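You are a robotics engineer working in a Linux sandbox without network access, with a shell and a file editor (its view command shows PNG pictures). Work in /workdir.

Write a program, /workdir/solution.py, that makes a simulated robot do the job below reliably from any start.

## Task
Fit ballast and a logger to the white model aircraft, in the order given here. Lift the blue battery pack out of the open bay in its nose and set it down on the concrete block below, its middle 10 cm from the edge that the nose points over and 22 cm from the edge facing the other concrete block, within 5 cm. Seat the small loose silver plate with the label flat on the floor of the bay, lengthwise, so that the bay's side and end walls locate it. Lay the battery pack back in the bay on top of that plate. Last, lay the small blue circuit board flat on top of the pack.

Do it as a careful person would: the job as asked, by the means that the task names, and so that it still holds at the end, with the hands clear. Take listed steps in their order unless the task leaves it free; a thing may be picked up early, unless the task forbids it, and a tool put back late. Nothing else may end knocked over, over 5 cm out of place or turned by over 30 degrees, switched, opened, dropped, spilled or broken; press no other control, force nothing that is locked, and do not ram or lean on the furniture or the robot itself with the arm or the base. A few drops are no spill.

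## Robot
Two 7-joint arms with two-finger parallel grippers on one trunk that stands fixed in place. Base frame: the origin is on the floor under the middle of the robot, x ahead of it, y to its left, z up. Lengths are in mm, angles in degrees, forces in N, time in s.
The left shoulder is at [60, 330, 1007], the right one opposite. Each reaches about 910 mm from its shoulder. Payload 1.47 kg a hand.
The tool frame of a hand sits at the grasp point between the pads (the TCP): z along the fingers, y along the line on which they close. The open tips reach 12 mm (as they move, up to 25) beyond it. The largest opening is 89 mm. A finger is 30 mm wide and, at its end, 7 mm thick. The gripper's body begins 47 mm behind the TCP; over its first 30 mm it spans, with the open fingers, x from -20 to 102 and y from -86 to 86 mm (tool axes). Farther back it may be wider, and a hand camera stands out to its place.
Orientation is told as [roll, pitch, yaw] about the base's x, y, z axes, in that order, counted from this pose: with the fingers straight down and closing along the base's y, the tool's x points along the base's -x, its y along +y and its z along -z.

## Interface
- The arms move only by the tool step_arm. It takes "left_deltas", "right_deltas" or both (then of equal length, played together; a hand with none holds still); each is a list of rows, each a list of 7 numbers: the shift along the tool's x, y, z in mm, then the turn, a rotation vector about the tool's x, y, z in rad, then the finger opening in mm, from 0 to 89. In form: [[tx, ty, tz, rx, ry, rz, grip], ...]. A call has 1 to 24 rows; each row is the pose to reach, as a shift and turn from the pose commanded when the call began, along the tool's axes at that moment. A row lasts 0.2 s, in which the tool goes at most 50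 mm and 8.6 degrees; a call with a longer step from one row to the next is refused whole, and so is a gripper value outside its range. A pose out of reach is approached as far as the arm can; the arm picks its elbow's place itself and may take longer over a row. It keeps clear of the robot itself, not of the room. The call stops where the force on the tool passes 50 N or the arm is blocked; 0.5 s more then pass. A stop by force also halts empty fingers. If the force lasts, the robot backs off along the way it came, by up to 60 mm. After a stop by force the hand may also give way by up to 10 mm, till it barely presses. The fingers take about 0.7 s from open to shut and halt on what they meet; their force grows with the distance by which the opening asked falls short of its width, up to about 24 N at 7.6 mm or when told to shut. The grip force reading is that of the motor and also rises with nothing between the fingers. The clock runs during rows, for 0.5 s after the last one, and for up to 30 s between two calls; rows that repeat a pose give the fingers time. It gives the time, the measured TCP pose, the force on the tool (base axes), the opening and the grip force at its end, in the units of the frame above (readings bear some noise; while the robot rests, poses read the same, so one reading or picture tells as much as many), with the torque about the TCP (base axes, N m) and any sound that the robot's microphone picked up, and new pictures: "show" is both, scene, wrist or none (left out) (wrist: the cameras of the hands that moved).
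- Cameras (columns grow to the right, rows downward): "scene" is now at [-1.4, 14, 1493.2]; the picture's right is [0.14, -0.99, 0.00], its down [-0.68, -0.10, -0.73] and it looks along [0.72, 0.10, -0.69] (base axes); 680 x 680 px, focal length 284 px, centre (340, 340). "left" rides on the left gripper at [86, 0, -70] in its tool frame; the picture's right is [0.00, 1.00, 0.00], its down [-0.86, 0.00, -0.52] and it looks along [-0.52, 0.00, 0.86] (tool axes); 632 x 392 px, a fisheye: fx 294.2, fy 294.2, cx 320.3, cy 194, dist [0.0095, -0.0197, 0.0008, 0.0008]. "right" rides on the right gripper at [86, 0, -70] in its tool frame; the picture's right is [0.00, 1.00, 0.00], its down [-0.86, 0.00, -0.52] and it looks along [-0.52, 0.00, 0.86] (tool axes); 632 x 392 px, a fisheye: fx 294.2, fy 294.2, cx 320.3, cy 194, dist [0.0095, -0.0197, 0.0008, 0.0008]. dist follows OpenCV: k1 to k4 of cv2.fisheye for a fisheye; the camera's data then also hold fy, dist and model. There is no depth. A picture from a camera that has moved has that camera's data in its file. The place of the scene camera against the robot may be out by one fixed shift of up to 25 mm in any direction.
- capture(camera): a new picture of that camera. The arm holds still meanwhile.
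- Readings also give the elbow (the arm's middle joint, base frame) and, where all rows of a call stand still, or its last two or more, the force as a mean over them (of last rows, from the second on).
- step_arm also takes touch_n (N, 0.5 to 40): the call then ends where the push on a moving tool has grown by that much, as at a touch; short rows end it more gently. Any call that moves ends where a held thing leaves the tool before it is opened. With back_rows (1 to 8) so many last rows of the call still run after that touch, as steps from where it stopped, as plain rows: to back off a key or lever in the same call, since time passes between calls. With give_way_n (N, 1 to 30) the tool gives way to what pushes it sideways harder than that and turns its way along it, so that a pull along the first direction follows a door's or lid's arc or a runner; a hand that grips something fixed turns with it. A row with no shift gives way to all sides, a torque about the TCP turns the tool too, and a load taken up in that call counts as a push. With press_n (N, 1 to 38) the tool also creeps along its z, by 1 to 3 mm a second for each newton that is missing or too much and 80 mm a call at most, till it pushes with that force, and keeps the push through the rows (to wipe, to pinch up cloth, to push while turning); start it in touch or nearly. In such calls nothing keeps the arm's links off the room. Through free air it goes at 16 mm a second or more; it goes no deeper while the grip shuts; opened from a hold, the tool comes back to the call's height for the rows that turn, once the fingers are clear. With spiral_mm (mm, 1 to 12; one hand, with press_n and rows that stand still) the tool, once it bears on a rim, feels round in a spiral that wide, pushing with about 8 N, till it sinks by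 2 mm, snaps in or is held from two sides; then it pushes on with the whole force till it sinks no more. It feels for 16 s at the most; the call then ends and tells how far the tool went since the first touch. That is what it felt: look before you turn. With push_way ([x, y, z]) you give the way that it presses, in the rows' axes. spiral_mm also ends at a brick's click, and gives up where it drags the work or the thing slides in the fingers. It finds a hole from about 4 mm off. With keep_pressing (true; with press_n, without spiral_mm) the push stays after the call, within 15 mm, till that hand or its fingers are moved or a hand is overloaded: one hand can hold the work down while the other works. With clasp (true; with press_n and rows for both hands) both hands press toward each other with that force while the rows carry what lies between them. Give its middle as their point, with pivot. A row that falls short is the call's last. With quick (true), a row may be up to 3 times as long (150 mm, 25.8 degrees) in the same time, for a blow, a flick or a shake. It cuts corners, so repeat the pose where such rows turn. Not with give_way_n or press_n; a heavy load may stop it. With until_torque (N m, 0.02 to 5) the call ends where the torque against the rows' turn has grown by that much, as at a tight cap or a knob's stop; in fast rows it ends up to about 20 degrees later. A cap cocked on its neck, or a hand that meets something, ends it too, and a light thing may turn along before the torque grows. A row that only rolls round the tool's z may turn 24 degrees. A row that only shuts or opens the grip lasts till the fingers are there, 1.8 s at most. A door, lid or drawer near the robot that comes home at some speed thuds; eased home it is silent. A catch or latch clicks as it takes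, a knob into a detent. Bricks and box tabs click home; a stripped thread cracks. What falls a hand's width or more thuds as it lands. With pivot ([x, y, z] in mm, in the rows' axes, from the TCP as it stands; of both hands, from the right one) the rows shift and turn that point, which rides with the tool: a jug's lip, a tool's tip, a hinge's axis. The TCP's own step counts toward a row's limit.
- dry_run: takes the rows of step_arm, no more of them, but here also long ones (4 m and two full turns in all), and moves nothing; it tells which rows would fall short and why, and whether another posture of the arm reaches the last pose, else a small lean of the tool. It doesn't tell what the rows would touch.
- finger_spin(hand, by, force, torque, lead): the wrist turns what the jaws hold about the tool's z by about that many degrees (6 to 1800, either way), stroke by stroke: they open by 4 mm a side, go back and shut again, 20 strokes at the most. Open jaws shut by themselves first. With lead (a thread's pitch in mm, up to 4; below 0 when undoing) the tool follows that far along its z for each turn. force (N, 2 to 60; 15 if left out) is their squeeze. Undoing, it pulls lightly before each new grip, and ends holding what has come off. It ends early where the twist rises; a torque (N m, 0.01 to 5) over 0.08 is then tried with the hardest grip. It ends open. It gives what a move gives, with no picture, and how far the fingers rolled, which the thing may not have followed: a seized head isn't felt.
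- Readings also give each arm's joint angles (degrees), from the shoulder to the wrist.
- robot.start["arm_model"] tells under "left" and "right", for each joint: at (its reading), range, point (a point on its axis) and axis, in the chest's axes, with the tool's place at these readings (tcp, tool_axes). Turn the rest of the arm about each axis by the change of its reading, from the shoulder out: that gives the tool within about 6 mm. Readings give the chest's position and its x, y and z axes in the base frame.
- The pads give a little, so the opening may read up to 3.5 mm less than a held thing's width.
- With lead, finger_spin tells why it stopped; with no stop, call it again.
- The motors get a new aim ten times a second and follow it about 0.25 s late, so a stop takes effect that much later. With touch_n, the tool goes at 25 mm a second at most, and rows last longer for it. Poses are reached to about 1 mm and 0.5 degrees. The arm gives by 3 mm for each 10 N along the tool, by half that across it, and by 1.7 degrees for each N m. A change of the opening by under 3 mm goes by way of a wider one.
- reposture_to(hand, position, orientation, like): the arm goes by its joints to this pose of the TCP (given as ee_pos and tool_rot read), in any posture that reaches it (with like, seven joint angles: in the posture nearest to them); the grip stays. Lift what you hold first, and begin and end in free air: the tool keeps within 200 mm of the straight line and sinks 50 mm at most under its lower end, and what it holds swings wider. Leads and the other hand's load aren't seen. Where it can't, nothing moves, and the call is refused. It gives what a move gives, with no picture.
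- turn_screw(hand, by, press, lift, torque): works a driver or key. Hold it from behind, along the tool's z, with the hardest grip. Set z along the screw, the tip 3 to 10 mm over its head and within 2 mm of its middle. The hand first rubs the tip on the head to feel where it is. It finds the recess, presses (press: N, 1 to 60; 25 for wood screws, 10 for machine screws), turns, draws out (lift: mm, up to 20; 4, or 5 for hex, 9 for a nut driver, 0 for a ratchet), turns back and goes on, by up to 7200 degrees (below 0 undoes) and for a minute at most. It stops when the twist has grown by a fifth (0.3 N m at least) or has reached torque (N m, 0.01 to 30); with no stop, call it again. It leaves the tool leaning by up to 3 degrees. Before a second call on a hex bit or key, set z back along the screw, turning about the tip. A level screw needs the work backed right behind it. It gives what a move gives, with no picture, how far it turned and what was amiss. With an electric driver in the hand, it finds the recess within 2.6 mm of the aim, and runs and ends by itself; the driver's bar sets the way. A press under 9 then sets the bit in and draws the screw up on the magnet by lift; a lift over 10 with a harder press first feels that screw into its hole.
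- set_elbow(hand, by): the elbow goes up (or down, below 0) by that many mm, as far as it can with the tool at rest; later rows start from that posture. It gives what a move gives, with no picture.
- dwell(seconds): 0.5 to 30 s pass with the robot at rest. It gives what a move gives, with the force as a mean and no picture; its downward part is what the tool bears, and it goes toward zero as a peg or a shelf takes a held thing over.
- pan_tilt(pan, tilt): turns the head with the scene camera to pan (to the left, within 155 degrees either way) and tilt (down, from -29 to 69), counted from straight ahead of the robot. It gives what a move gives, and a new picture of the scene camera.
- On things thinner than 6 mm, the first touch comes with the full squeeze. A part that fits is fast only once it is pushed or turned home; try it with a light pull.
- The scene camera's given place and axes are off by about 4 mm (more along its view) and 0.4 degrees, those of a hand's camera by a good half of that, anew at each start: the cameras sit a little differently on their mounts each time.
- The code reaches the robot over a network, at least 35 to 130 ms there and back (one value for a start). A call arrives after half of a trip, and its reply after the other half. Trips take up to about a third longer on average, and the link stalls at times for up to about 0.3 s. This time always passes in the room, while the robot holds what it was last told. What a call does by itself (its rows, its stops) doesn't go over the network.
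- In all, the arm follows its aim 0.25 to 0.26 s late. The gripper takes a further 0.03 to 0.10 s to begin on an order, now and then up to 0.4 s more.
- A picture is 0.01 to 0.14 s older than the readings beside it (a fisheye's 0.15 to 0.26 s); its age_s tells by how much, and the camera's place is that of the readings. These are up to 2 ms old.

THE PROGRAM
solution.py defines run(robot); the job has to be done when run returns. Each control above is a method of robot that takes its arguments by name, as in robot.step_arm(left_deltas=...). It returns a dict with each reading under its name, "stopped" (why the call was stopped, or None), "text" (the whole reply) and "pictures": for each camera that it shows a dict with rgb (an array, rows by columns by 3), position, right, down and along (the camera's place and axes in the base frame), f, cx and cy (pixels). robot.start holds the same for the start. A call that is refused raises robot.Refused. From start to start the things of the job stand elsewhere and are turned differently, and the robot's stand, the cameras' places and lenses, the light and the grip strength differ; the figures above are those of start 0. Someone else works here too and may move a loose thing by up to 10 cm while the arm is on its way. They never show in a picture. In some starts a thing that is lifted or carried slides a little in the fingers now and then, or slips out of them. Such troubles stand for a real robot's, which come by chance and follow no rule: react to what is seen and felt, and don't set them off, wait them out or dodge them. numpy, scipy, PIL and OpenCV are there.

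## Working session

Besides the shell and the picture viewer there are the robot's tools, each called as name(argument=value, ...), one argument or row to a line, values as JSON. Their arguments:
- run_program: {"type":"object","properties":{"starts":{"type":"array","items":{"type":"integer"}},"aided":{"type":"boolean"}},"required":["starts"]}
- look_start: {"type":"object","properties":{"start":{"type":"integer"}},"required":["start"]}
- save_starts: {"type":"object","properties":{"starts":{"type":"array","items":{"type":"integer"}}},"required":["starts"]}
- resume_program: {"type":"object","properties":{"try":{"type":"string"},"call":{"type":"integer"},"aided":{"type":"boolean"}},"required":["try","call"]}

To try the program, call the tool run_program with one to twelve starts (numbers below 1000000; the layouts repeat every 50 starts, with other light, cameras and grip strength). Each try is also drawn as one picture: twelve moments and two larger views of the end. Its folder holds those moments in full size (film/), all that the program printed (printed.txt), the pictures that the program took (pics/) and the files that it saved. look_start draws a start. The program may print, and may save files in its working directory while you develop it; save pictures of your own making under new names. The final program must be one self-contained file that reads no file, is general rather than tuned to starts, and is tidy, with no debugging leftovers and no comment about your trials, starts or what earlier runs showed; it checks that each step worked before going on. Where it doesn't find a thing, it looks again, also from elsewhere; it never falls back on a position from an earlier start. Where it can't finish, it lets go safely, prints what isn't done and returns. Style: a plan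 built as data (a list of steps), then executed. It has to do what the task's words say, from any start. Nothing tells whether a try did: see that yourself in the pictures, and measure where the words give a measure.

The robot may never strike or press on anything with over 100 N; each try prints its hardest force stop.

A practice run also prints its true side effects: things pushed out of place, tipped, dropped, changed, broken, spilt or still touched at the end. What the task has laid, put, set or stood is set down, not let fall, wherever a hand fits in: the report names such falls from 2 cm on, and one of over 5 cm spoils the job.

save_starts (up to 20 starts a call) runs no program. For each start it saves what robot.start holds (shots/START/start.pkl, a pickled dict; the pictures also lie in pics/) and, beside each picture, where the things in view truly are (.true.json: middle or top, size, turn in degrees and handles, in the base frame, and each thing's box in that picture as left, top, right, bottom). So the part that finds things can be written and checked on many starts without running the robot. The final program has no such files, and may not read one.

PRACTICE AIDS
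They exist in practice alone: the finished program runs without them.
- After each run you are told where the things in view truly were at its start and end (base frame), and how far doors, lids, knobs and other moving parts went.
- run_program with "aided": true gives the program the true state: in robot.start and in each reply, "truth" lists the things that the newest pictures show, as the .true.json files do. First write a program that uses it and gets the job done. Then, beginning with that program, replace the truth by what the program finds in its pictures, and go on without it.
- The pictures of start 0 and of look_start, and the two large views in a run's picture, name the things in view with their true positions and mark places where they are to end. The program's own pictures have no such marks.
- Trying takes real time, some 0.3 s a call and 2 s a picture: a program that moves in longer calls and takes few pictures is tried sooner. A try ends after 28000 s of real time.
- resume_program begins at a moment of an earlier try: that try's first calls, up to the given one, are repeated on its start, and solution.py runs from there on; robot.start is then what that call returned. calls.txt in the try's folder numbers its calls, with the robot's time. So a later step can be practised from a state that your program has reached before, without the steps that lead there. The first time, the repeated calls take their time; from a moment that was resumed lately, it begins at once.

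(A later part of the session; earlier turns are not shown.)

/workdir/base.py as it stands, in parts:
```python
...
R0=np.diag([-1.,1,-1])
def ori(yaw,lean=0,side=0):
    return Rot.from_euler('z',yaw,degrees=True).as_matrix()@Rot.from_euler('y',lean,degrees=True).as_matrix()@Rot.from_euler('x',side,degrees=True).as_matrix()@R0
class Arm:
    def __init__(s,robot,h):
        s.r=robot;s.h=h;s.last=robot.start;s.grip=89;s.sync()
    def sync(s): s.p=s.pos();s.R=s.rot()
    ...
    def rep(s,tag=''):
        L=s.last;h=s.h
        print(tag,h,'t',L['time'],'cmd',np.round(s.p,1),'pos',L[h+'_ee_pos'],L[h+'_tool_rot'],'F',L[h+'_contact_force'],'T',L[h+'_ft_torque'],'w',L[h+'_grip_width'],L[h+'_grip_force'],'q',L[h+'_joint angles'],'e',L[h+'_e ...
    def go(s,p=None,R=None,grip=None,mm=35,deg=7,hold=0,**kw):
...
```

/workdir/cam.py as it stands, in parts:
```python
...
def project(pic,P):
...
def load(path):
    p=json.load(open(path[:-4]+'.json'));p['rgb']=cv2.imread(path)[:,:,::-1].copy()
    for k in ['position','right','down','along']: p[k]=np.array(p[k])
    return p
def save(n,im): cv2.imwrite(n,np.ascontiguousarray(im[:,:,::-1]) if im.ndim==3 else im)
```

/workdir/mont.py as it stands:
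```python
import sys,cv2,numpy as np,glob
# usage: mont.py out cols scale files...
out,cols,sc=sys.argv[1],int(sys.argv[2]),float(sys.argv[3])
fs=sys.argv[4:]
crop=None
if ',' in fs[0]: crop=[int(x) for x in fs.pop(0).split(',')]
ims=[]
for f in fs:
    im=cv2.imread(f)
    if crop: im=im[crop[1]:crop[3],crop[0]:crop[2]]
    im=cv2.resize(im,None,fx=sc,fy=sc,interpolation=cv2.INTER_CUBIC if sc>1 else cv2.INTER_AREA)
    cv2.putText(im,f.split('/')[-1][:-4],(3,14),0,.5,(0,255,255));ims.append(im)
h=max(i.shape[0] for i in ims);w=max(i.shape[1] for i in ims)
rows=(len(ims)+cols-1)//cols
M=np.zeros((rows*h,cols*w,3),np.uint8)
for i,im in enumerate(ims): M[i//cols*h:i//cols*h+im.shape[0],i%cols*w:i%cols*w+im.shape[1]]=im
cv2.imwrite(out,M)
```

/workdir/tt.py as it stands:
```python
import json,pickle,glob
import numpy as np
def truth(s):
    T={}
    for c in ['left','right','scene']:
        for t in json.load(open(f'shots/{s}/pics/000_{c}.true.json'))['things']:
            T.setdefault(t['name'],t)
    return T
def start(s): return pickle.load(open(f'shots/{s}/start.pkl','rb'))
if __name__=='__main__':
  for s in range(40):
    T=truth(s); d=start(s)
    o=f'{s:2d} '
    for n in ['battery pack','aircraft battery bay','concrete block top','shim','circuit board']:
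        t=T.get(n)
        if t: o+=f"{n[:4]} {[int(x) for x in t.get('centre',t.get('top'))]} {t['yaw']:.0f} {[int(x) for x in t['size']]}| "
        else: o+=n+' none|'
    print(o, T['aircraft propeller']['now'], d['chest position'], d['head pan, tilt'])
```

View /workdir/v/a.png

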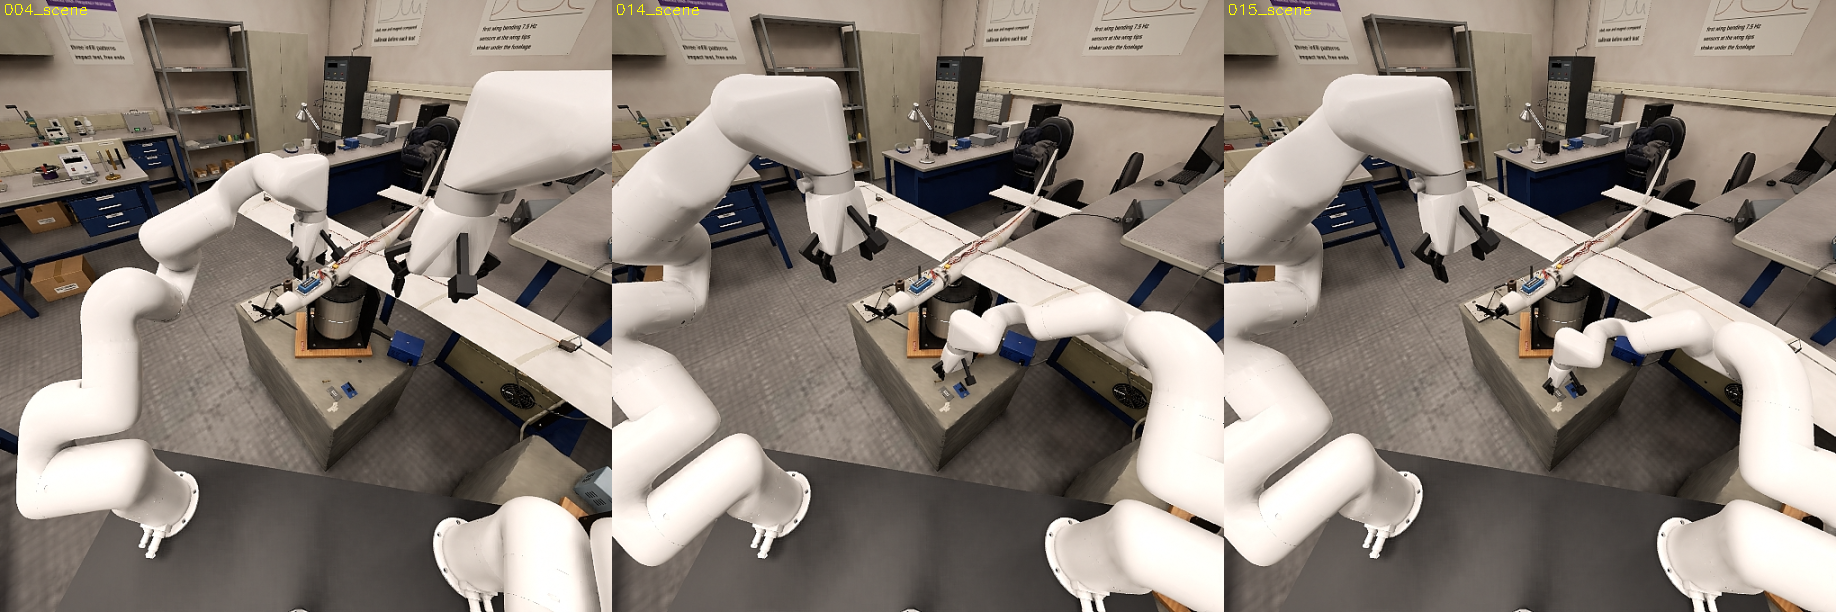

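```bash
cd /workdir; cat > kin.py <<'E'
import numpy as np
from scipy.spatial.transform import Rotation as Rot
class Kin:
    def __init__(s,start,h):
        m=start['arm_model'][h];c=np.array(start['chest position'])
        s.q0=np.array(m['at']);s.pt=np.array(m['point'])+c;s.ax=np.array(m['axis']);s.ax/=np.linalg.norm(s.ax,axis=1,keepdims=True)
        s.tcp=np.array(m['tcp'])+c;s.R=Rot.from_matrix(np.array(m['tool_axes']).T).as_matrix();s.lim=np.array(m['range'])
    def fk(s,q):
        Rs=Rot.from_rotvec(s.ax*np.radians(np.asarray(q)-s.q0)[:,None]).as_matrix()
        R=np.eye(3);t=np.zeros(3);P=[];A=[]
        for i in range(7):
            P.append(R@s.pt[i]+t);A.append(R@s.ax[i])
            t=t+R@(s.pt[i]-Rs[i]@s.pt[i]);R=R@Rs[i]
        return R@s.tcp+t,R@s.R,np.array(P),np.array(A)
    def ik(s,q,p,R,n=30,free=range(7)):
        q=np.array(q,float);free=list(free)
        for _ in range(n):
            p1,R1,P,A=s.fk(q)
            e=np.r_[(p-p1)/1000,.3*Rot.from_matrix(R@R1.T).as_rotvec()]
            if np.linalg.norm(e)<1e-4: break
            J=np.vstack([np.cross(A,p1-P).T/1000,.3*A.T])[:,free]
            d=J.T@np.linalg.solve(J@J.T+1e-5*np.eye(6),e)
            q[free]+=np.degrees(d)*min(1,.3/abs(d).max())
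        return q,np.linalg.norm(e)*1000
E
cat > t3.py <<'E'
from tt import *
from base import *
from kin import *
np.set_printoptions(precision=1,suppress=True,linewidth=200)
d=start(0)
for h,sg in [('left',1),('right',-1)]:
    K=Kin(d,h)
    for q in [[0,0,0,90,0,90,0],[30,20,0,90,0,70,0],[30,-20,0,90,0,70,20]]:
        p,R,P,A=K.fk(q);print(h,q,p,Rot.from_matrix(R@R0).as_euler('xyz',degrees=True),P[3],P[4])
K=Kin(d,'left')
q=np.array([25,0,0,90,0,90,0.])
for p,y,l in [((430,130,1200),146,0),((593,74,1060),146,20),((593,74,1025),146,20),((400,0,1070),146,20),((370,0,900),146,20),((370,0,900),146,0),((400,0,660),146,20),((580,28,600),150,20),((580,28,580),150,0),((490,-46,572),150,0)]:
    q,e=K.ik(q,np.array(p),ori(y,l),free=[0,1,3,4,5,6]);P=K.fk(q)[2];print(p,y,l,q,round(e,1),P[3],P[4])
E
python3 t3.py
```

```text
left [0, 0, 0, 90, 0, 90, 0] [ 531.2  330.1 1130.8] [  -0.    0. -180.] [ 112.6  330.  1300.1] [ 455.1  330.  1377.6]
left [30, 20, 0, 90, 0, 70, 0] [557.2  43.1 973.3] [ -0.   0. 150.] [ 189.6  255.3 1264.5] [ 491.3   81.1 1220.2]
left [30, -20, 0, 90, 0, 70, 20] [ 459.7   99.4 1350.2] [ 16.   37.2 175.4] [  16.1  355.5 1300.4] [ 271.8  207.8 1490.4]
right [0, 0, 0, 90, 0, 90, 0] [ 531.1 -330.  1130.8] [   0.    0. -180.] [ 112.6 -330.  1300.1] [ 455.1 -330.  1377.6]
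right [30, 20, 0, 90, 0, 70, 0] [557.1 -43.  973.4] [  -0.    0. -150.] [ 189.6 -255.3 1264.5] [ 491.3  -81.  1220.2]
right [30, -20, 0, 90, 0, 70, 20] [ 459.6  -99.3 1350.2] [ -16.    37.2 -175.4] [  16.  -355.5 1300.4] [ 271.8 -207.8 1490.4]
(430, 130, 1200) 146 0 [ 28.4  -5.6   0.   84.3   0.  101.3  -5.6] 0.0 [  80.9  318.8 1303.8] [ 363.1  166.2 1446.8]
(593, 74, 1060) 146 20 [ 24.6   6.6   0.  100.3   4.   53.4 -11.2] 0.0 [ 138.2  294.2 1292.1] [ 456.6  148.2 1266.4]
(593, 74, 1025) 146 20 [ 24.7   7.5   0.  105.    4.3  47.8 -11.6] 0.0 [ 142.   292.4 1290.8] [ 456.4  147.7 1231.5]
(400, 0, 1070) 146 20 [ 45.8 -16.1   0.  123.2  -5.   53.4  14. ] 0.0 [  38.5  352.2 1303.1] [ 282.8  101.3 1276.7]
(370, 0, 900) 146 20 [ 47.6  -8.5   0.  145.3 -11.3  24.1  23.2] 0.0 [  66.   323.6 1304.6] [ 262.2  108.7 1108. ]
(370, 0, 900) 146 0 [ 46.8   1.5   0.  126.9   0.   51.6  12.8] 0.0 [ 101.2  286.3 1298.7] [ 317.9   55.4 1146.8]
(400, 0, 660) 146 20 [  36.2   39.4    0.   121.  -115.     0.8  117. ] 0.0 [ 242.9  196.3 1200.3] [394.7  85.3 903.7]
(580, 28, 600) 150 20 [ 25.5  59.1   0.  103.2 -34.   -2.8  29.7] 0.0 [ 311.5  210.3 1112.3] [471.9 133.9 809.3]
(580, 28, 580) 150 0 [30.2 64.6  0.  85.5  0.  29.9  0.1] 0.0 [ 308.5  185.7 1085.2] [514.2  66.2 826.8]
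(490, -46, 572) 150 0 [41.2 61.9  0.  93.8  0.  24.4 11.2] 0.0 [ 273.2  143.6 1098.9] [432.7   4.  818.8]
```

```bash
cd /workdir; cat > col.py <<'E'
import numpy as np
from kin import *
def unit(v): return v/np.linalg.norm(v)
def spheres(K,q,s4=1,s6=1):
    p,R,P,A=K.fk(q);S,E,W,F=P[1],P[3],P[4],P[6]
    f=A[4]*np.sign(A[4]@(E-W))
    segs=[(S+(P[2]-S)*.6,E,52),(E,E+A[3]*70*s4,50),(E+A[3]*70*s4,W+f*200,50),(W+f*200,W+f*110,45),(W+f*100,W+A[5]*55*s6,45),(W+A[5]*55*s6,W,45),(W,F-R[:,2]*97,48),(F-R[:,2]*97,p-R[:,2]*90,50),(p+R@[86,0,-90],p+R@[50,0,-130],28),(p+R@[0,60,-60],p+R@[0,-60,-60],26)]
    C=[];r=[]
    for a,b,rr in segs:
        for t in np.linspace(0,1,5): C.append(a+(b-a)*t);r.append(rr)
    return np.array(C),np.array(r)
a=np.radians(-34);AF=np.array([[np.cos(a),np.sin(a),0],[-np.sin(a),np.cos(a),0],[0,0,1]])
def seg(X,a,b):
    a=np.array(a,float);d=np.array(b)-a;t=np.clip((X-a)@d/(d@d),0,1);return np.linalg.norm(X-a-t[:,None]*d,axis=1)
def box(X,lo,hi): return np.linalg.norm(np.maximum(0,np.maximum(np.array(lo)-X,X-hi)),axis=1)
def clear(K,q,B,s4=1,s6=1,full=False):
    C,r=spheres(K,q,s4,s6);X=(C-[B[0],B[1],0])@AF.T
    b=np.radians(13);Y=(C-[B[0]+79,B[1]+15,0])@np.array([[np.cos(b),np.sin(b),0],[-np.sin(b),np.cos(b),0],[0,0,1]]).T
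    D=dict(prop=seg(X,(-147,-95,994),(-147,95,960))-10,fus=seg(X,(-115,0,975),(600,0,975))-35,wing=box(X,(135,-900,972),(380,900,1015)),shaker=box(Y,(0,-265,550),(260,0,878)),table=box(C,(-200,-480,690),(180,480,740)))
    D={k:(v-r).min() for k,v in D.items()}
    return D if full else min(D.items(),key=lambda x:x[1])
def swivel(K,q):
    P=K.fk(q)[2];n=unit(P[4]-P[1]);u=unit(np.array([0,0,1])-n*n[2]);r=np.cross(n,u);e=P[3]-P[1]
    return np.degrees(np.arctan2(e@r,e@u))
def iks(K,q,p,R,psi):
    from scipy.optimize import least_squares
    def f(q):
        p1,R1,P,A=K.fk(q);return np.r_[p1-p,300*Rot.from_matrix(R@R1.T).as_rotvec(),swivel(K,q)-psi]
    s=least_squares(f,q,max_nfev=30);return s.x,np.linalg.norm(s.fun)
E
cat > t4.py <<'E'
from tt import *
from base import *
from col import *
from cam import *
d=start(0);ims=[]
for n,h,q in [(4,'left',[163.9, -53.0, -90.1, 63.3, -56.0, 105.7, -71.8]),(15,'right',[164.6, -67.1, -128.9, 107.3, -74.7, 48.2, -148.4])]:
  K=Kin(d,h);row=[]
  for sg in [1,-1]:
    pic=load(f'runs/003_start0/pics/{n:03d}_scene.png');im=pic['rgb'].copy()
    for c,r in zip(*spheres(K,q,sg,sg)):
        v=unit(c-pic['position']);a=unit(np.cross(v,[0,1,.1]));b=np.cross(v,a);t=np.linspace(0,6.3,30)[:,None]
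        cv2.polylines(im,[project(pic,c+r*(a*np.cos(t)+b*np.sin(t))).astype(np.int32)],1,(255,0,0))
    row.append(cv2.resize(im[130:470,40:440] if h=='left' else im[230:570,280:680],None,fx=1.6,fy=1.6))
    if h=='right': print(sg,clear(K,[165.0, -73.4, -129.4, 103.4, -80.9, 48.8, -146.8],(593,74),sg,sg,True))
  ims.append(np.hstack(row))
save('v/a.png',np.vstack(ims))
E
python3 t4.py
```

```text
1 {'prop': np.float64(147.26000030897768), 'fus': np.float64(117.2028893581344), 'wing': np.float64(13.767256330256899), 'shaker': np.float64(142.45549197239032), 'table': np.float64(220.82972351483)}
-1 {'prop': np.float64(147.26000030897768), 'fus': np.float64(117.2028893581344), 'wing': np.float64(10.50438940520226), 'shaker': np.float64(139.48924789410947), 'table': np.float64(228.3233404117924)}
```

View /workdir/v/a.png

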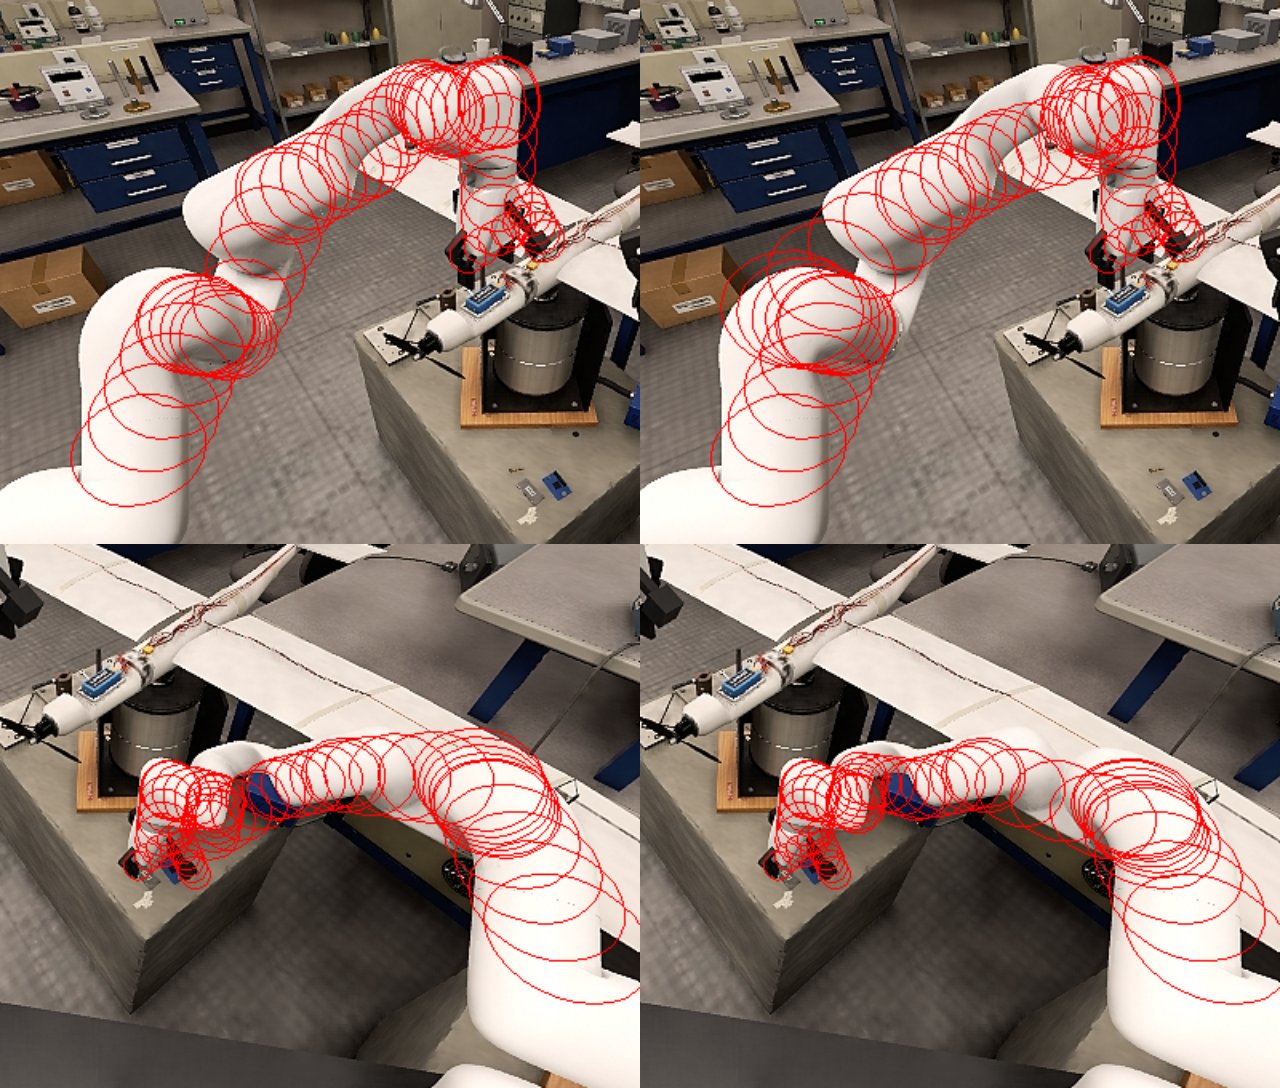

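```bash
cd /workdir; sed -i 's/segs=\[(S+(P\[2\]-S)\*.6,E,52),(E,E+A\[3\]\*70\*s4,50),(E+A\[3\]\*70\*s4,W+f\*200,50),(W+f\*200,W+f\*110,45),(W+f\*100,W+A\[5\]\*55\*s6,45),(W+A\[5\]\*55\*s6,W,45)/segs=[(S+(P[2]-S)*.4,S+(P[2]-S)*.85,50),(E,E+A[3]*60*s4,50),(E+A[3]*60*s4,W+f*260+A[3]*40*s4,48),(W+f*260,W+f*110,45),(W+f*100+A[5]*35*s6,W+A[5]*60*s6,42),(W+A[5]*55*s6,W,45)/' col.py
cat > t5.py <<'E'
from tt import *
from base import *
from col import *
np.set_printoptions(precision=0,suppress=True,linewidth=200)
d=start(0)
print(clear(Kin(d,'right'),[165.0, -73.4, -129.4, 103.4, -80.9, 48.8, -146.8],(593,74)))
K=Kin(d,'left')
for B in [(557,109),(593,74),(628,39),(593,145),(628,109),(663,74),(628,180),(663,145),(699,109)]:
  for nm,rel,lean in [('T',(-13,-46),0),('T',(-13,-46),15),('T',(-13,-46),30),('P',(-38,24),0),('P',(-130,-70),0),('B',(-40,-150),0)]:
    p=np.array([B[0]+rel[0],B[1]+rel[1],590.]);az=np.degrees(np.arctan2(p[1]-330,p[0]-60))
    q=np.array([30,60,0,85,0,30-lean,0.]);o=''
    for psi in [0,20,40,60,80,100]:
        q,e=iks(K,q,p,ori(180+az,lean),psi);c=clear(K,q,B)
        o+=f' {c[0][:4]:4s}{c[1]:4.0f}' if e<1 else '  ---    '
        if psi==80:q8=q
    print(B,nm,rel,lean,'\t',o,q8)
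E
python3 t5.py
```

```text
('wing', np.float64(1.4822607606606937))
(557, 109) T (-13, -46) 0 	  prop -30 prop -12 shak  11 shak  11 shak  11 shak  11 [ 83.  95. -69.  95.  97.  70. -42.]
(557, 109) T (-13, -46) 15 	  prop -43  ---      ---     prop  -9 shak  22 shak  27 [ 65.  96. -71.  84. -73. -61. 125.]
(557, 109) T (-13, -46) 30 	  prop -25 prop -29 prop -22 prop   5 fus   48 fus   50 [ 74.  95. -65. 105. -45. -58. 101.]
(557, 109) P (-38, 24) 0 	  prop -46 prop -35 prop   9 shak  15 shak  15 shak  15 [ 86.  93. -67. 107. 100.  70. -47.]
(557, 109) P (-130, -70) 0 	  prop -17 prop  53 prop  88 fus  105 fus  105 tabl  68 [105.  93. -66. 114. 103.  69. -50.]
(557, 109) B (-40, -150) 0 	  prop  -4 prop  48 shak  72 shak  72 shak  72 shak  72 [ 88.  96. -71.  85.  95.  70. -38.]
(593, 74) T (-13, -46) 0 	  prop -43 prop -29 shak  13 shak  13 shak  13 shak  13 [ 76.  97. -71.  81.  94.  70. -37.]
(593, 74) T (-13, -46) 15 	  prop -20 prop   8 shak  32 shak  32 shak  32 shak  32 [ 86.  97. -67.  95. 111.  58. -48.]
(593, 74) T (-13, -46) 30 	  prop   5 prop  -2 prop  -6 prop   9 fus   45 fus   48 [ 69.  97. -68.  90. -52. -54. 110.]
(593, 74) P (-38, 24) 0 	  prop -28 prop -24 prop   5 shak  16 shak  16 shak  16 [ 81.  95. -69.  96.  97.  70. -43.]
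(593, 74) P (-130, -70) 0 	  prop  -4 prop  48 prop  83 prop 103 fus  105 tabl  73 [ 99.  94. -68. 103.  99.  70. -46.]
(593, 74) B (-40, -150) 0 	  prop -18 prop  28 prop  71 shak  73 shak  73 shak  73 [ 78.  98. -72.  68.  91.  71. -31.]
(628, 39) T (-13, -46) 0 	  prop -22 prop -15 shak  14 shak  14 shak  14 shak  14 [ 67.  98. -73.  64.  90.  71. -29.]
(628, 39) T (-13, -46) 15 	  prop   5 prop  17 shak  33 shak  33 shak  33 shak  33 [ 79.  98. -69.  81. 106.  57. -42.]
(628, 39) T (-13, -46) 30 	  prop  34 fus   -4 fus    5 fus   25 fus   45 fus   49 [ 61.  99. -71.  70. -61. -50. 124.]
(628, 39) P (-38, 24) 0 	  prop  -8 prop  -6 prop  13 shak  18 shak  18 shak  18 [ 74.  96. -71.  83.  94.  70. -38.]
(628, 39) P (-130, -70) 0 	  prop  12 prop  48 prop  79 prop  99 fus  105 tabl  79 [ 92.  95. -70.  91.  96.  70. -41.]
(628, 39) B (-40, -150) 0 	  prop  -1 prop  25 prop  51 shak  73 shak  73 shak  73 [ 63. 101. -75.  42.  87.  72. -20.]
(593, 145) T (-13, -46) 0 	  prop -38 prop  -4 shak   7 shak   7 shak   7 shak   7 [ 76.  95. -70.  90.  96.  70. -40.]
(593, 145) T (-13, -46) 15 	  prop -38 prop  26 shak  28 shak  28 shak  28 shak  28 [ 84.  96. -66. 102. 114.  58. -51.]
(593, 145) T (-13, -46) 30 	  prop -17 prop -23 prop -14 prop  17 fus   50 fus   50 [ 67.  96. -66. 101. -47. -57. 104.]
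(593, 145) P (-38, 24) 0 	  prop -40 prop -30 shak  10 shak  10 shak  10 shak  10 [ 77.  94. -68. 102.  99.  70. -45.]
(593, 145) P (-130, -70) 0 	  prop  -6 prop  59 prop  94 fus  105 fus  105 tabl  73 [ 98.  93. -66. 112. 102.  69. -49.]
(593, 145) B (-40, -150) 0 	  prop   5 prop  58 shak  67 shak  67 shak  67 shak  67 [ 81.  96. -71.  83.  94.  70. -37.]
(628, 109) T (-13, -46) 0 	  prop -42 prop -18 shak   8 shak   8 shak   8 shak   8 [ 69.  97. -72.  76.  93.  70. -35.]
(628, 109) T (-13, -46) 15 	  prop -14 prop  18 shak  29 shak  29 shak  29 shak  29 [ 79.  97. -68.  91. 109.  57. -46.]
(628, 109) T (-13, -46) 30 	  prop  12 prop   3 prop  -1 prop  19 fus   47 fus   49 [ 62.  97. -69.  85. -55. -53. 114.]
(628, 109) P (-38, 24) 0 	  prop -22 prop -21 prop  10 shak  12 shak  12 shak  12 [ 73.  95. -70.  91.  96.  70. -41.]
(628, 109) P (-130, -70) 0 	  prop   5 prop  53 prop  88 fus  105 fus  105 tabl  77 [ 92.  94. -68. 101.  99.  70. -45.]
(628, 109) B (-40, -150) 0 	  prop  -5 prop  38 shak  68 shak  68 shak  68 shak  68 [ 72.  98. -73.  65.  91.  71. -30.]
(663, 74) T (-13, -46) 0 	  prop -13 prop  -6 shak  10 shak  10 shak  10 shak  10 [ 59.  99. -74.  58.  89.  71. -27.]
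(663, 74) T (-13, -46) 15 	  prop  12 prop  25 shak  30 shak  30 shak  30 shak  30 [ 72.  99. -70.  77. 105.  57. -40.]
(663, 74) T (-13, -46) 30 	  prop  42 prop  -7 prop  11 fus   32 fus   48 fus   51 [ 53.  99. -73.  63. -65. -49. 129.]
(663, 74) P (-38, 24) 0 	  prop  -2 prop  -2 shak  14 shak  14 shak  14 shak  14 [ 67.  97. -71.  78.  93.  70. -35.]
(663, 74) P (-130, -70) 0 	  prop  20 prop  53 prop  84 prop 103 fus  105 tabl  84 [ 85.  96. -70.  89.  96.  70. -40.]
(663, 74) B (-40, -150) 0 	  prop  16 prop  38 prop  62 shak  68 shak  68 shak  68 [ 55. 102. -76.  36.  86.  72. -17.]
(628, 180) T (-13, -46) 0 	  prop -47 shak   3 shak   3 shak   3 shak   3 shak   3 [ 68.  96. -71.  85.  95.  70. -38.]
(628, 180) T (-13, -46) 15 	  prop -31 shak  25 shak  25 shak  25 shak  25 shak  25 [ 77.  96. -67.  98. 112.  58. -49.]
(628, 180) T (-13, -46) 30 	  prop  -9 prop -13 prop  -3 prop  29 shak  50 fus   50 [ 60.  97. -67.  95. -50. -55. 108.]
(628, 180) P (-38, 24) 0 	  prop -33 prop -25 shak   7 shak   7 shak   7 shak   7 [ 69.  95. -69.  97.  97.  70. -43.]
(628, 180) P (-130, -70) 0 	  prop   5 prop  64 prop  99 fus  105 fus  105 tabl  77 [ 91.  93. -67. 109. 101.  70. -48.]
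(628, 180) B (-40, -150) 0 	  prop  14 shak  62 shak  62 shak  62 shak  62 shak  62 [ 75.  97. -71.  79.  93.  70. -36.]
(663, 145) T (-13, -46) 0 	  prop -34 prop  -7 shak   4 shak   4 shak   4 shak   4 [ 61.  98. -72.  70.  91.  71. -32.]
(663, 145) T (-13, -46) 15 	  prop  -7 shak  26 shak  26 shak  26 shak  26 shak  26 [ 71.  98. -69.  86. 108.  57. -44.]
(663, 145) T (-13, -46) 30 	  prop  20 prop   8 prop   6 prop  30 fus   49 fus   50 [ 54.  98. -70.  78. -58. -51. 119.]
(663, 145) P (-38, 24) 0 	  prop -15 prop -16 shak   9 shak   9 shak   9 shak   9 [ 65.  96. -71.  85.  95.  70. -38.]
(663, 145) P (-130, -70) 0 	  prop  16 prop  59 prop  93 fus  105 fus  105 tabl  82 [ 85.  94. -69.  98.  98.  70. -44.]
(663, 145) B (-40, -150) 0 	  prop  10 prop  50 shak  63 shak  63 shak  63 shak  63 [ 65.  99. -73.  61.  90.  71. -28.]
(699, 109) T (-13, -46) 0 	  prop   2 shak   6 shak   6 shak   6 shak   6 shak   6 [ 49. 100. -75.  48.  87.  72. -22.]
(699, 109) T (-13, -46) 15 	  prop  21 shak  27 shak  27 shak  27 shak  27 shak  27 [ 64. 100. -71.  71. 103.  56. -37.]
(699, 109) T (-13, -46) 30 	  prop  51  ---     prop  20 prop  40 shak  52 shak  52 [ 42. 101. -74.  48. -72. -47. 139.]
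(699, 109) P (-38, 24) 0 	  prop   7 prop   6 shak  10 shak  10 shak  10 shak  10 [ 58.  98. -72.  70.  92.  71. -32.]
(699, 109) P (-130, -70) 0 	  prop  30 prop  59 prop  88 fus  105 fus  105 tabl  95 [ 79.  96. -70.  85.  95.  70. -38.]
(699, 109) B (-40, -150) 0 	   ---      ---      ---      ---      ---      ---     [ 44. 104. -84.  23.  90.  74. -12.]
```

```bash
cd /workdir; sed -i "s/        print(tag,h,'t'.*/        print(tag,h[0],L['time'],'d',np.round(s.pos()-s.p,1),L[h+'_ee_pos'],L[h+'_tool_rot'],'F',L[h+'_contact_force'],'w',L[h+'_grip_width'],L[h+'_grip_force'],'q',[int(x) for x in L[h+'_joint angles']],'sw',int(swivel(s.K,L[h+'_joint angles'])),L['stopped'] or '')/; s/s.grip=89;s.sync()/s.grip=89;s.sync();s.K=Kin(robot.start,h)/" base.py
cat >> base.py <<'E'
    def repo(s,p,R,q,psi):
        q,e=iks(s.K,np.array(q,float),np.array(p,float),R,psi)
        s.last=s.r.reposture_to(hand=s.h,position=[float(x) for x in p],orientation=[float(x) for x in Rot.from_matrix(R@R0).as_euler('xyz',degrees=True)],like=[float(x) for x in q])
        s.p=np.array(p,float);s.R=R;print(np.round(q));s.rep('repo')
E
cat > e2.py <<'E'
def run(robot):
    L=Arm(robot,'left');R=Arm(robot,'right')
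    R.go([280,-420,1280],ori(0))
    L.repo([450,60,1180],ori(146),[60,50,-100,80,70,110,0],70)
    B=np.array([592.6,74,0]);at=lambda u,v,z:B+AF.T@[u,v,z]
    L.go(at(-40,0,1100),hold=3,show='both')
    L.go(at(0,0,1060),hold=3,show='wrist')
    L.go(at(0,0,1060),ori(56),hold=3,show='wrist')
    L.go(at(0,0,1060),ori(146),grip=50,hold=3,show='wrist')
    L.go(at(0,0,1029),touch_n=4,hold=2)
    L.go(grip=0,hold=2,show='wrist')
    L.go(at(0,0,1080),hold=3,show='wrist')
    L.go(at(-45,-180,1080))
    L.go(at(-45,-180,860),show='both')
    L.go(at(-45,-180,660),hold=3,show='both')
    L.go([570,25,620],ori(200),show='both')
    r=L.go([570,25,575],touch_n=3);print(r['text'])
    L.go(grip=50,hold=1)
    L.go([570,25,640],hold=3,show='wrist')
    L.go(at(-45,-180,660),ori(146))
    L.go(at(-45,-180,1080))
    L.go(at(-50,0,1060),hold=3,grip=89,show='wrist')
    L.go(at(0,0,1040),hold=3,show='wrist')
    L.go(at(0,30,1050),ori(56),hold=3,show='wrist')
    L.go(at(0,0,1045),ori(146),grip=0,hold=3,show='wrist')
    L.go(at(0,0,1010),touch_n=2,mm=2)
    L.go(at(0,0,1040),grip=30,hold=3,show='wrist')
    L.go(at(0,0,1010),touch_n=2,mm=2)
    L.go(hold=3,show='wrist')
    L.go(at(0,0,1080))
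E
mk(){ (cat kin.py; grep -v '^from kin' col.py; cat base.py $1) > solution.py; }; mk e2.py
```

```text
(no output)
```

run_program(
  starts=[0],
  aided=true,
)

```text
start 0: the program ran to its end; ended at 62 s after 27 calls; force stops 0; side effects: none; picture: runs/004_start0/film.png
truly, at the start (base frame, mm): battery pack middle [593.0, 74.0, 1005.0], turned -124.0 degrees; concrete block top top [537.0, -14.0, 550.0], turned -135.0 degrees; shim middle [490.0, -46.0, 552.0], turned 46.0 degrees; aircraft battery bay top [593.0, 74.0, 994.0], turned -124.0 degrees; circuit board middle [513.0, -104.0, 554.0], turned -141.0 degrees; aircraft propeller middle [474.0, 163.0, 976.0], turned to -0.0 degrees (shut 0.0, open 360.0); right wing middle [563.0, -396.0, 979.0], turned to 0.0 degrees (shut -5.0, open 5.0)
truly, at the end (base frame, mm): battery pack middle [571.0, 26.0, 561.0], turned -70.0 degrees; concrete block top top [537.0, -14.0, 550.0], turned -135.0 degrees; shim middle [490.0, -46.0, 552.0], turned 46.0 degrees; aircraft battery bay top [593.0, 74.0, 995.0], turned -124.0 degrees; circuit board middle [513.0, -104.0, 554.0], turned -141.0 degrees; aircraft propeller middle [474.0, 163.0, 976.0], turned to -0.0 degrees (shut 0.0, open 360.0); model aircraft middle [852.0, -105.0, 984.0], slid to 0.0 (shut -6.0, open 6.0); right wing middle [563.0, -396.0, 979.0], turned to 0.0 degrees (shut -5.0, open 5.0)
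truly, parts that move: aircraft propeller turns from 0 (shut) to 360 (open) degrees: -0 at the start, -0 to -0 on the way, -0 at the end; right wing turns from -5 (shut) to 5 (open) degrees: 0 at the start, 0 to 0 on the way, 0 at the end; model aircraft slides from -6 (shut) to 6 (open) mm: -0 at the start, -0 to -0 on the way, 0 at the end; blue cooling blower speed dial turns from 0 (shut) to 100 (open) degrees: 0 at the start, 0 to 0 on the way, 0 at the end
58.2]
right_elbow: [-1.6, -493.1, 1249.3]
left joints allow a turn about the tool's z of: [190.0, -160.0]
chest position: [0.1, 0.0, 1007.1]
chest axes: [[1.0, 0.0, 0.0], [0.0, 1.0, 0.0], [0.0, 0.0, 1.0]]
head pan, tilt: [8.0, 43.4]
stopped in row 2 (left hand): the force on the tool changed by as much as was asked; the commanded pose now lies on the row's line, as far along as the tool got
 l 33.8 d [-0.2 -0.3 -0.1] [570.6, 25.5, 583.4] [0.0, 0.2, -160.0] F [0.2, -0.8, -0.1] w 50.4 0.1 q [75, 90, -63, 82, 87, 63, 13] sw 70 
 l 35.4 d [-0.6 -2.5 -0.7] [569.4, 22.5, 639.3] [0.0, 0.2, -160.0] F [-0.9, -0.8, -0.1] w 50.4 0.1 q [78, 85, -66, 87, 83, 67, 13] sw 69 
 l 37.6 d [-1.   1.6 -0.5] [453.6, -48.5, 659.5] [0.1, -0.1, 146.1] F [0.8, 0.8, -0.5] w 50.4 0.1 q [98, 78, -65, 101, 82, 64, -33] sw 65 
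 l 40.8 d [1.9 1.3 0.1] [456.5, -48.8, 1080.1] [0.1, 0.0, 145.9] F [0.3, -0.3, -0.7] w 50.4 0.0 q [97, 49, -95, 76, 50, 103, -20] sw 64 
 l 43.1 d [-2.   1.   1.8] [549.1, 103.0, 1061.8] [0.1, 0.0, 146.0] F [-0.2, 0.1, -0.3] w 88.9 0.0 q [82, 46, -94, 82, 47, 97, -38] sw 59 
 l 44.7 d [-0.6  3.1  0.4] [592.0, 77.1, 1040.4] [0.1, 0.0, 146.0] F [0.3, 0.2, 0.8] w 88.9 0.1 q [71, 50, -84, 71, 50, 98, -34] sw 60 
 l 48.5 d [ 0.8  0.2 -0.6] [610.2, 99.1, 1049.4] [0.2, 0.0, 55.8] F [0.3, -0.1, -0.3] w 88.9 0.1 q [62, 42, -70, 67, 39, 94, -121] sw 46 
 l 52.3 d [ 0.6 -0.3 -0.7] [593.2, 73.7, 1044.3] [0.1, 0.0, 145.8] F [-0.6, 0.1, -0.1] w 0.0 19.1 q [70, 50, -84, 69, 51, 99, -34] sw 61 
 l 55.9 d [ 0.5 -0.6  8.7] [593.1, 73.4, 1018.7] [0.1, 0.0, 145.8] F [0.0, 0.3, 0.9] w 0.0 18.2 q [72, 51, -84, 74, 51, 95, -35] sw 60 stopped in row 15 (left hand): the force on the tool changed by as much as was asked; the commanded pose now lies on the row's line, as far along as the tool got
 l 57.3 d [ 0.1 -0.2 -0.5] [592.7, 73.8, 1039.5] [0.1, 0.0, 145.8] F [0.2, -0.6, 0.7] w 30.0 0.1 q [70, 50, -83, 70, 50, 97, -34] sw 59 
 l 59.5 d [ 0.2 -0.6 17.4] [592.8, 73.4, 1027.4] [0.1, 0.0, 145.8] F [0.7, 0.1, 2.2] w 30.0 0.0 q [71, 50, -83, 72, 50, 96, -35] sw 59 stopped in row 8 (left hand): the force on the tool changed by as much as was asked; the commanded pose now lies on the row's line, as far along as the tool got
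 l 60.9 d [0.1 0.  0. ] [592.9, 73.4, 1027.4] [0.1, 0.0, 145.8] F [-0.3, 0.0, 0.4] w 30.0 0.1 q [71, 50, -83, 72, 50, 96, -35] sw 59 
 l 61.9 d [ 0.8  0.6 -2.3] [593.4, 74.6, 1077.7] [0.1, -0.1, 145.8] F [0.6, -0.2, -0.6] w 30.0 0.0 q [65, 47, -81, 62, 48, 102, -31] sw 58
```

```bash
cd /workdir; head -16 runs/004_start0/printed.txt | cut -c1-170; cd runs/004_start0/pics; ls *.png | tr '\n' ' '; python3 /workdir/mont.py /workdir/v/a.png 3 1.5 150,40,490,340 $(ls *left.png | tail -n +4)
```

```text
 r 2.4 d [0.7 0.8 0.6] [280.7, -419.2, 1280.6] [0.2, -0.1, 0.1] F [-0.6, 0.6, 0.4] w 88.7 0.0 q [60, -44, -28, 85, -26, 131, -159] sw 78 
[  95.   45. -110.   73.   47.  116.  -31.]
repo l 5.4 d [-0.2 -0.3  0.3] [449.8, 59.7, 1180.3] [-0.2, 0.1, 146.0] F [0.3, -0.4, 0.4] w 88.7 0.0 q [96, 42, -108, 73, 44, 114, -29] sw 65 
 l 7.6 d [-0.1  1.8 -0.1] [559.3, 98.2, 1099.9] [-0.1, 0.1, 145.9] F [-0.4, 0.7, -0.1] w 88.7 0.1 q [76, 46, -92, 71, 48, 104, -36] sw 62 
 l 9.2 d [0.8 1.7 0. ] [593.4, 75.7, 1060.0] [-0.1, 0.1, 145.9] F [-1.1, 0.3, -0.6] w 88.7 0.0 q [69, 50, -85, 66, 51, 101, -34] sw 62 
 l 12.9 d [-0.4  0.2  0.4] [592.2, 74.2, 1060.4] [0.1, 0.2, 55.9] F [-0.3, -0.4, -0.2] w 88.7 0.1 q [67, 43, -74, 67, 41, 96, -119] sw 49 
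 l 16.7 d [ 0.2 -0.4 -0.1] [592.8, 73.6, 1059.9] [-0.1, 0.1, 145.7] F [0.6, 0.3, -0.2] w 49.8 0.0 q [69, 51, -86, 66, 52, 102, -34] sw 63 
 l 18.9 d [-0.2  0.2 -1.1] [592.4, 74.2, 1027.9] [0.0, 0.0, 146.2] F [-0.9, 0.0, -0.2] w 49.8 0.1 q [72, 52, -86, 72, 53, 97, -35] sw 62 
 l 20.3 d [-0.2  0.2 -1. ] [592.4, 74.2, 1028.0] [0.0, 0.0, 146.2] F [-0.5, 0.3, 0.0] w 29.7 23.8 q [72, 52, -86, 72, 53, 97, -35] sw 62 
 l 21.9 d [-1.4 -0.1 -1.8] [591.2, 73.9, 1078.2] [0.0, 0.0, 146.2] F [-0.3, 0.5, -0.5] w 29.7 23.8 q [67, 50, -86, 62, 52, 104, -33] sw 64 
 l 23.7 d [-0.1 -0.  -0.3] [454.5, -50.1, 1079.7] [0.0, 0.1, 146.3] F [0.1, -0.4, -0.4] w 29.7 23.8 q [97, 50, -97, 76, 52, 103, -20] sw 66 
 l 25.6 d [1.1 1.6 0.5] [455.7, -48.5, 860.5] [0.0, 0.1, 146.2] F [-0.6, 0.2, -0.4] w 29.7 23.8 q [104, 64, -85, 102, 65, 80, -28] sw 66 
 l 28.0 d [ 1.  -0.3 -0.7] [455.6, -50.4, 659.3] [0.0, 0.0, 146.2] F [0.5, 0.3, -0.4] w 29.7 23.5 q [98, 79, -66, 100, 83, 65, -32] sw 66 
 l 30.2 d [-0.1  0.4  0.2] [569.9, 25.4, 620.2] [0.1, 0.0, -160.0] F [0.3, 0.9, 0.6] w 29.7 24.3 q [77, 87, -66, 86, 86, 66, 12] sw 71 
 l 32.7 d [0.8 0.8 8.5] [570.8, 25.8, 583.5] [0.0, 0.2, -159.9] F [-0.8, 0.1, 0.7] w 29.7 24.0 q [75, 90, -63, 82, 87, 63, 13] sw 70 stopped in row 2 (left hand): the for
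time: 32.7
000_left.png 000_right.png 000_scene.png 004_left.png 004_scene.png 005_left.png 006_left.png 008_left.png 011_left.png 012_left.png 014_left.png 014_scene.png 015_left.png 015_scene.png 016_left.png 016_scene.png 019_left.png 024_left.png 025_left.png 026_left.png 028_left.png 031_left.png 033_left.png 
```

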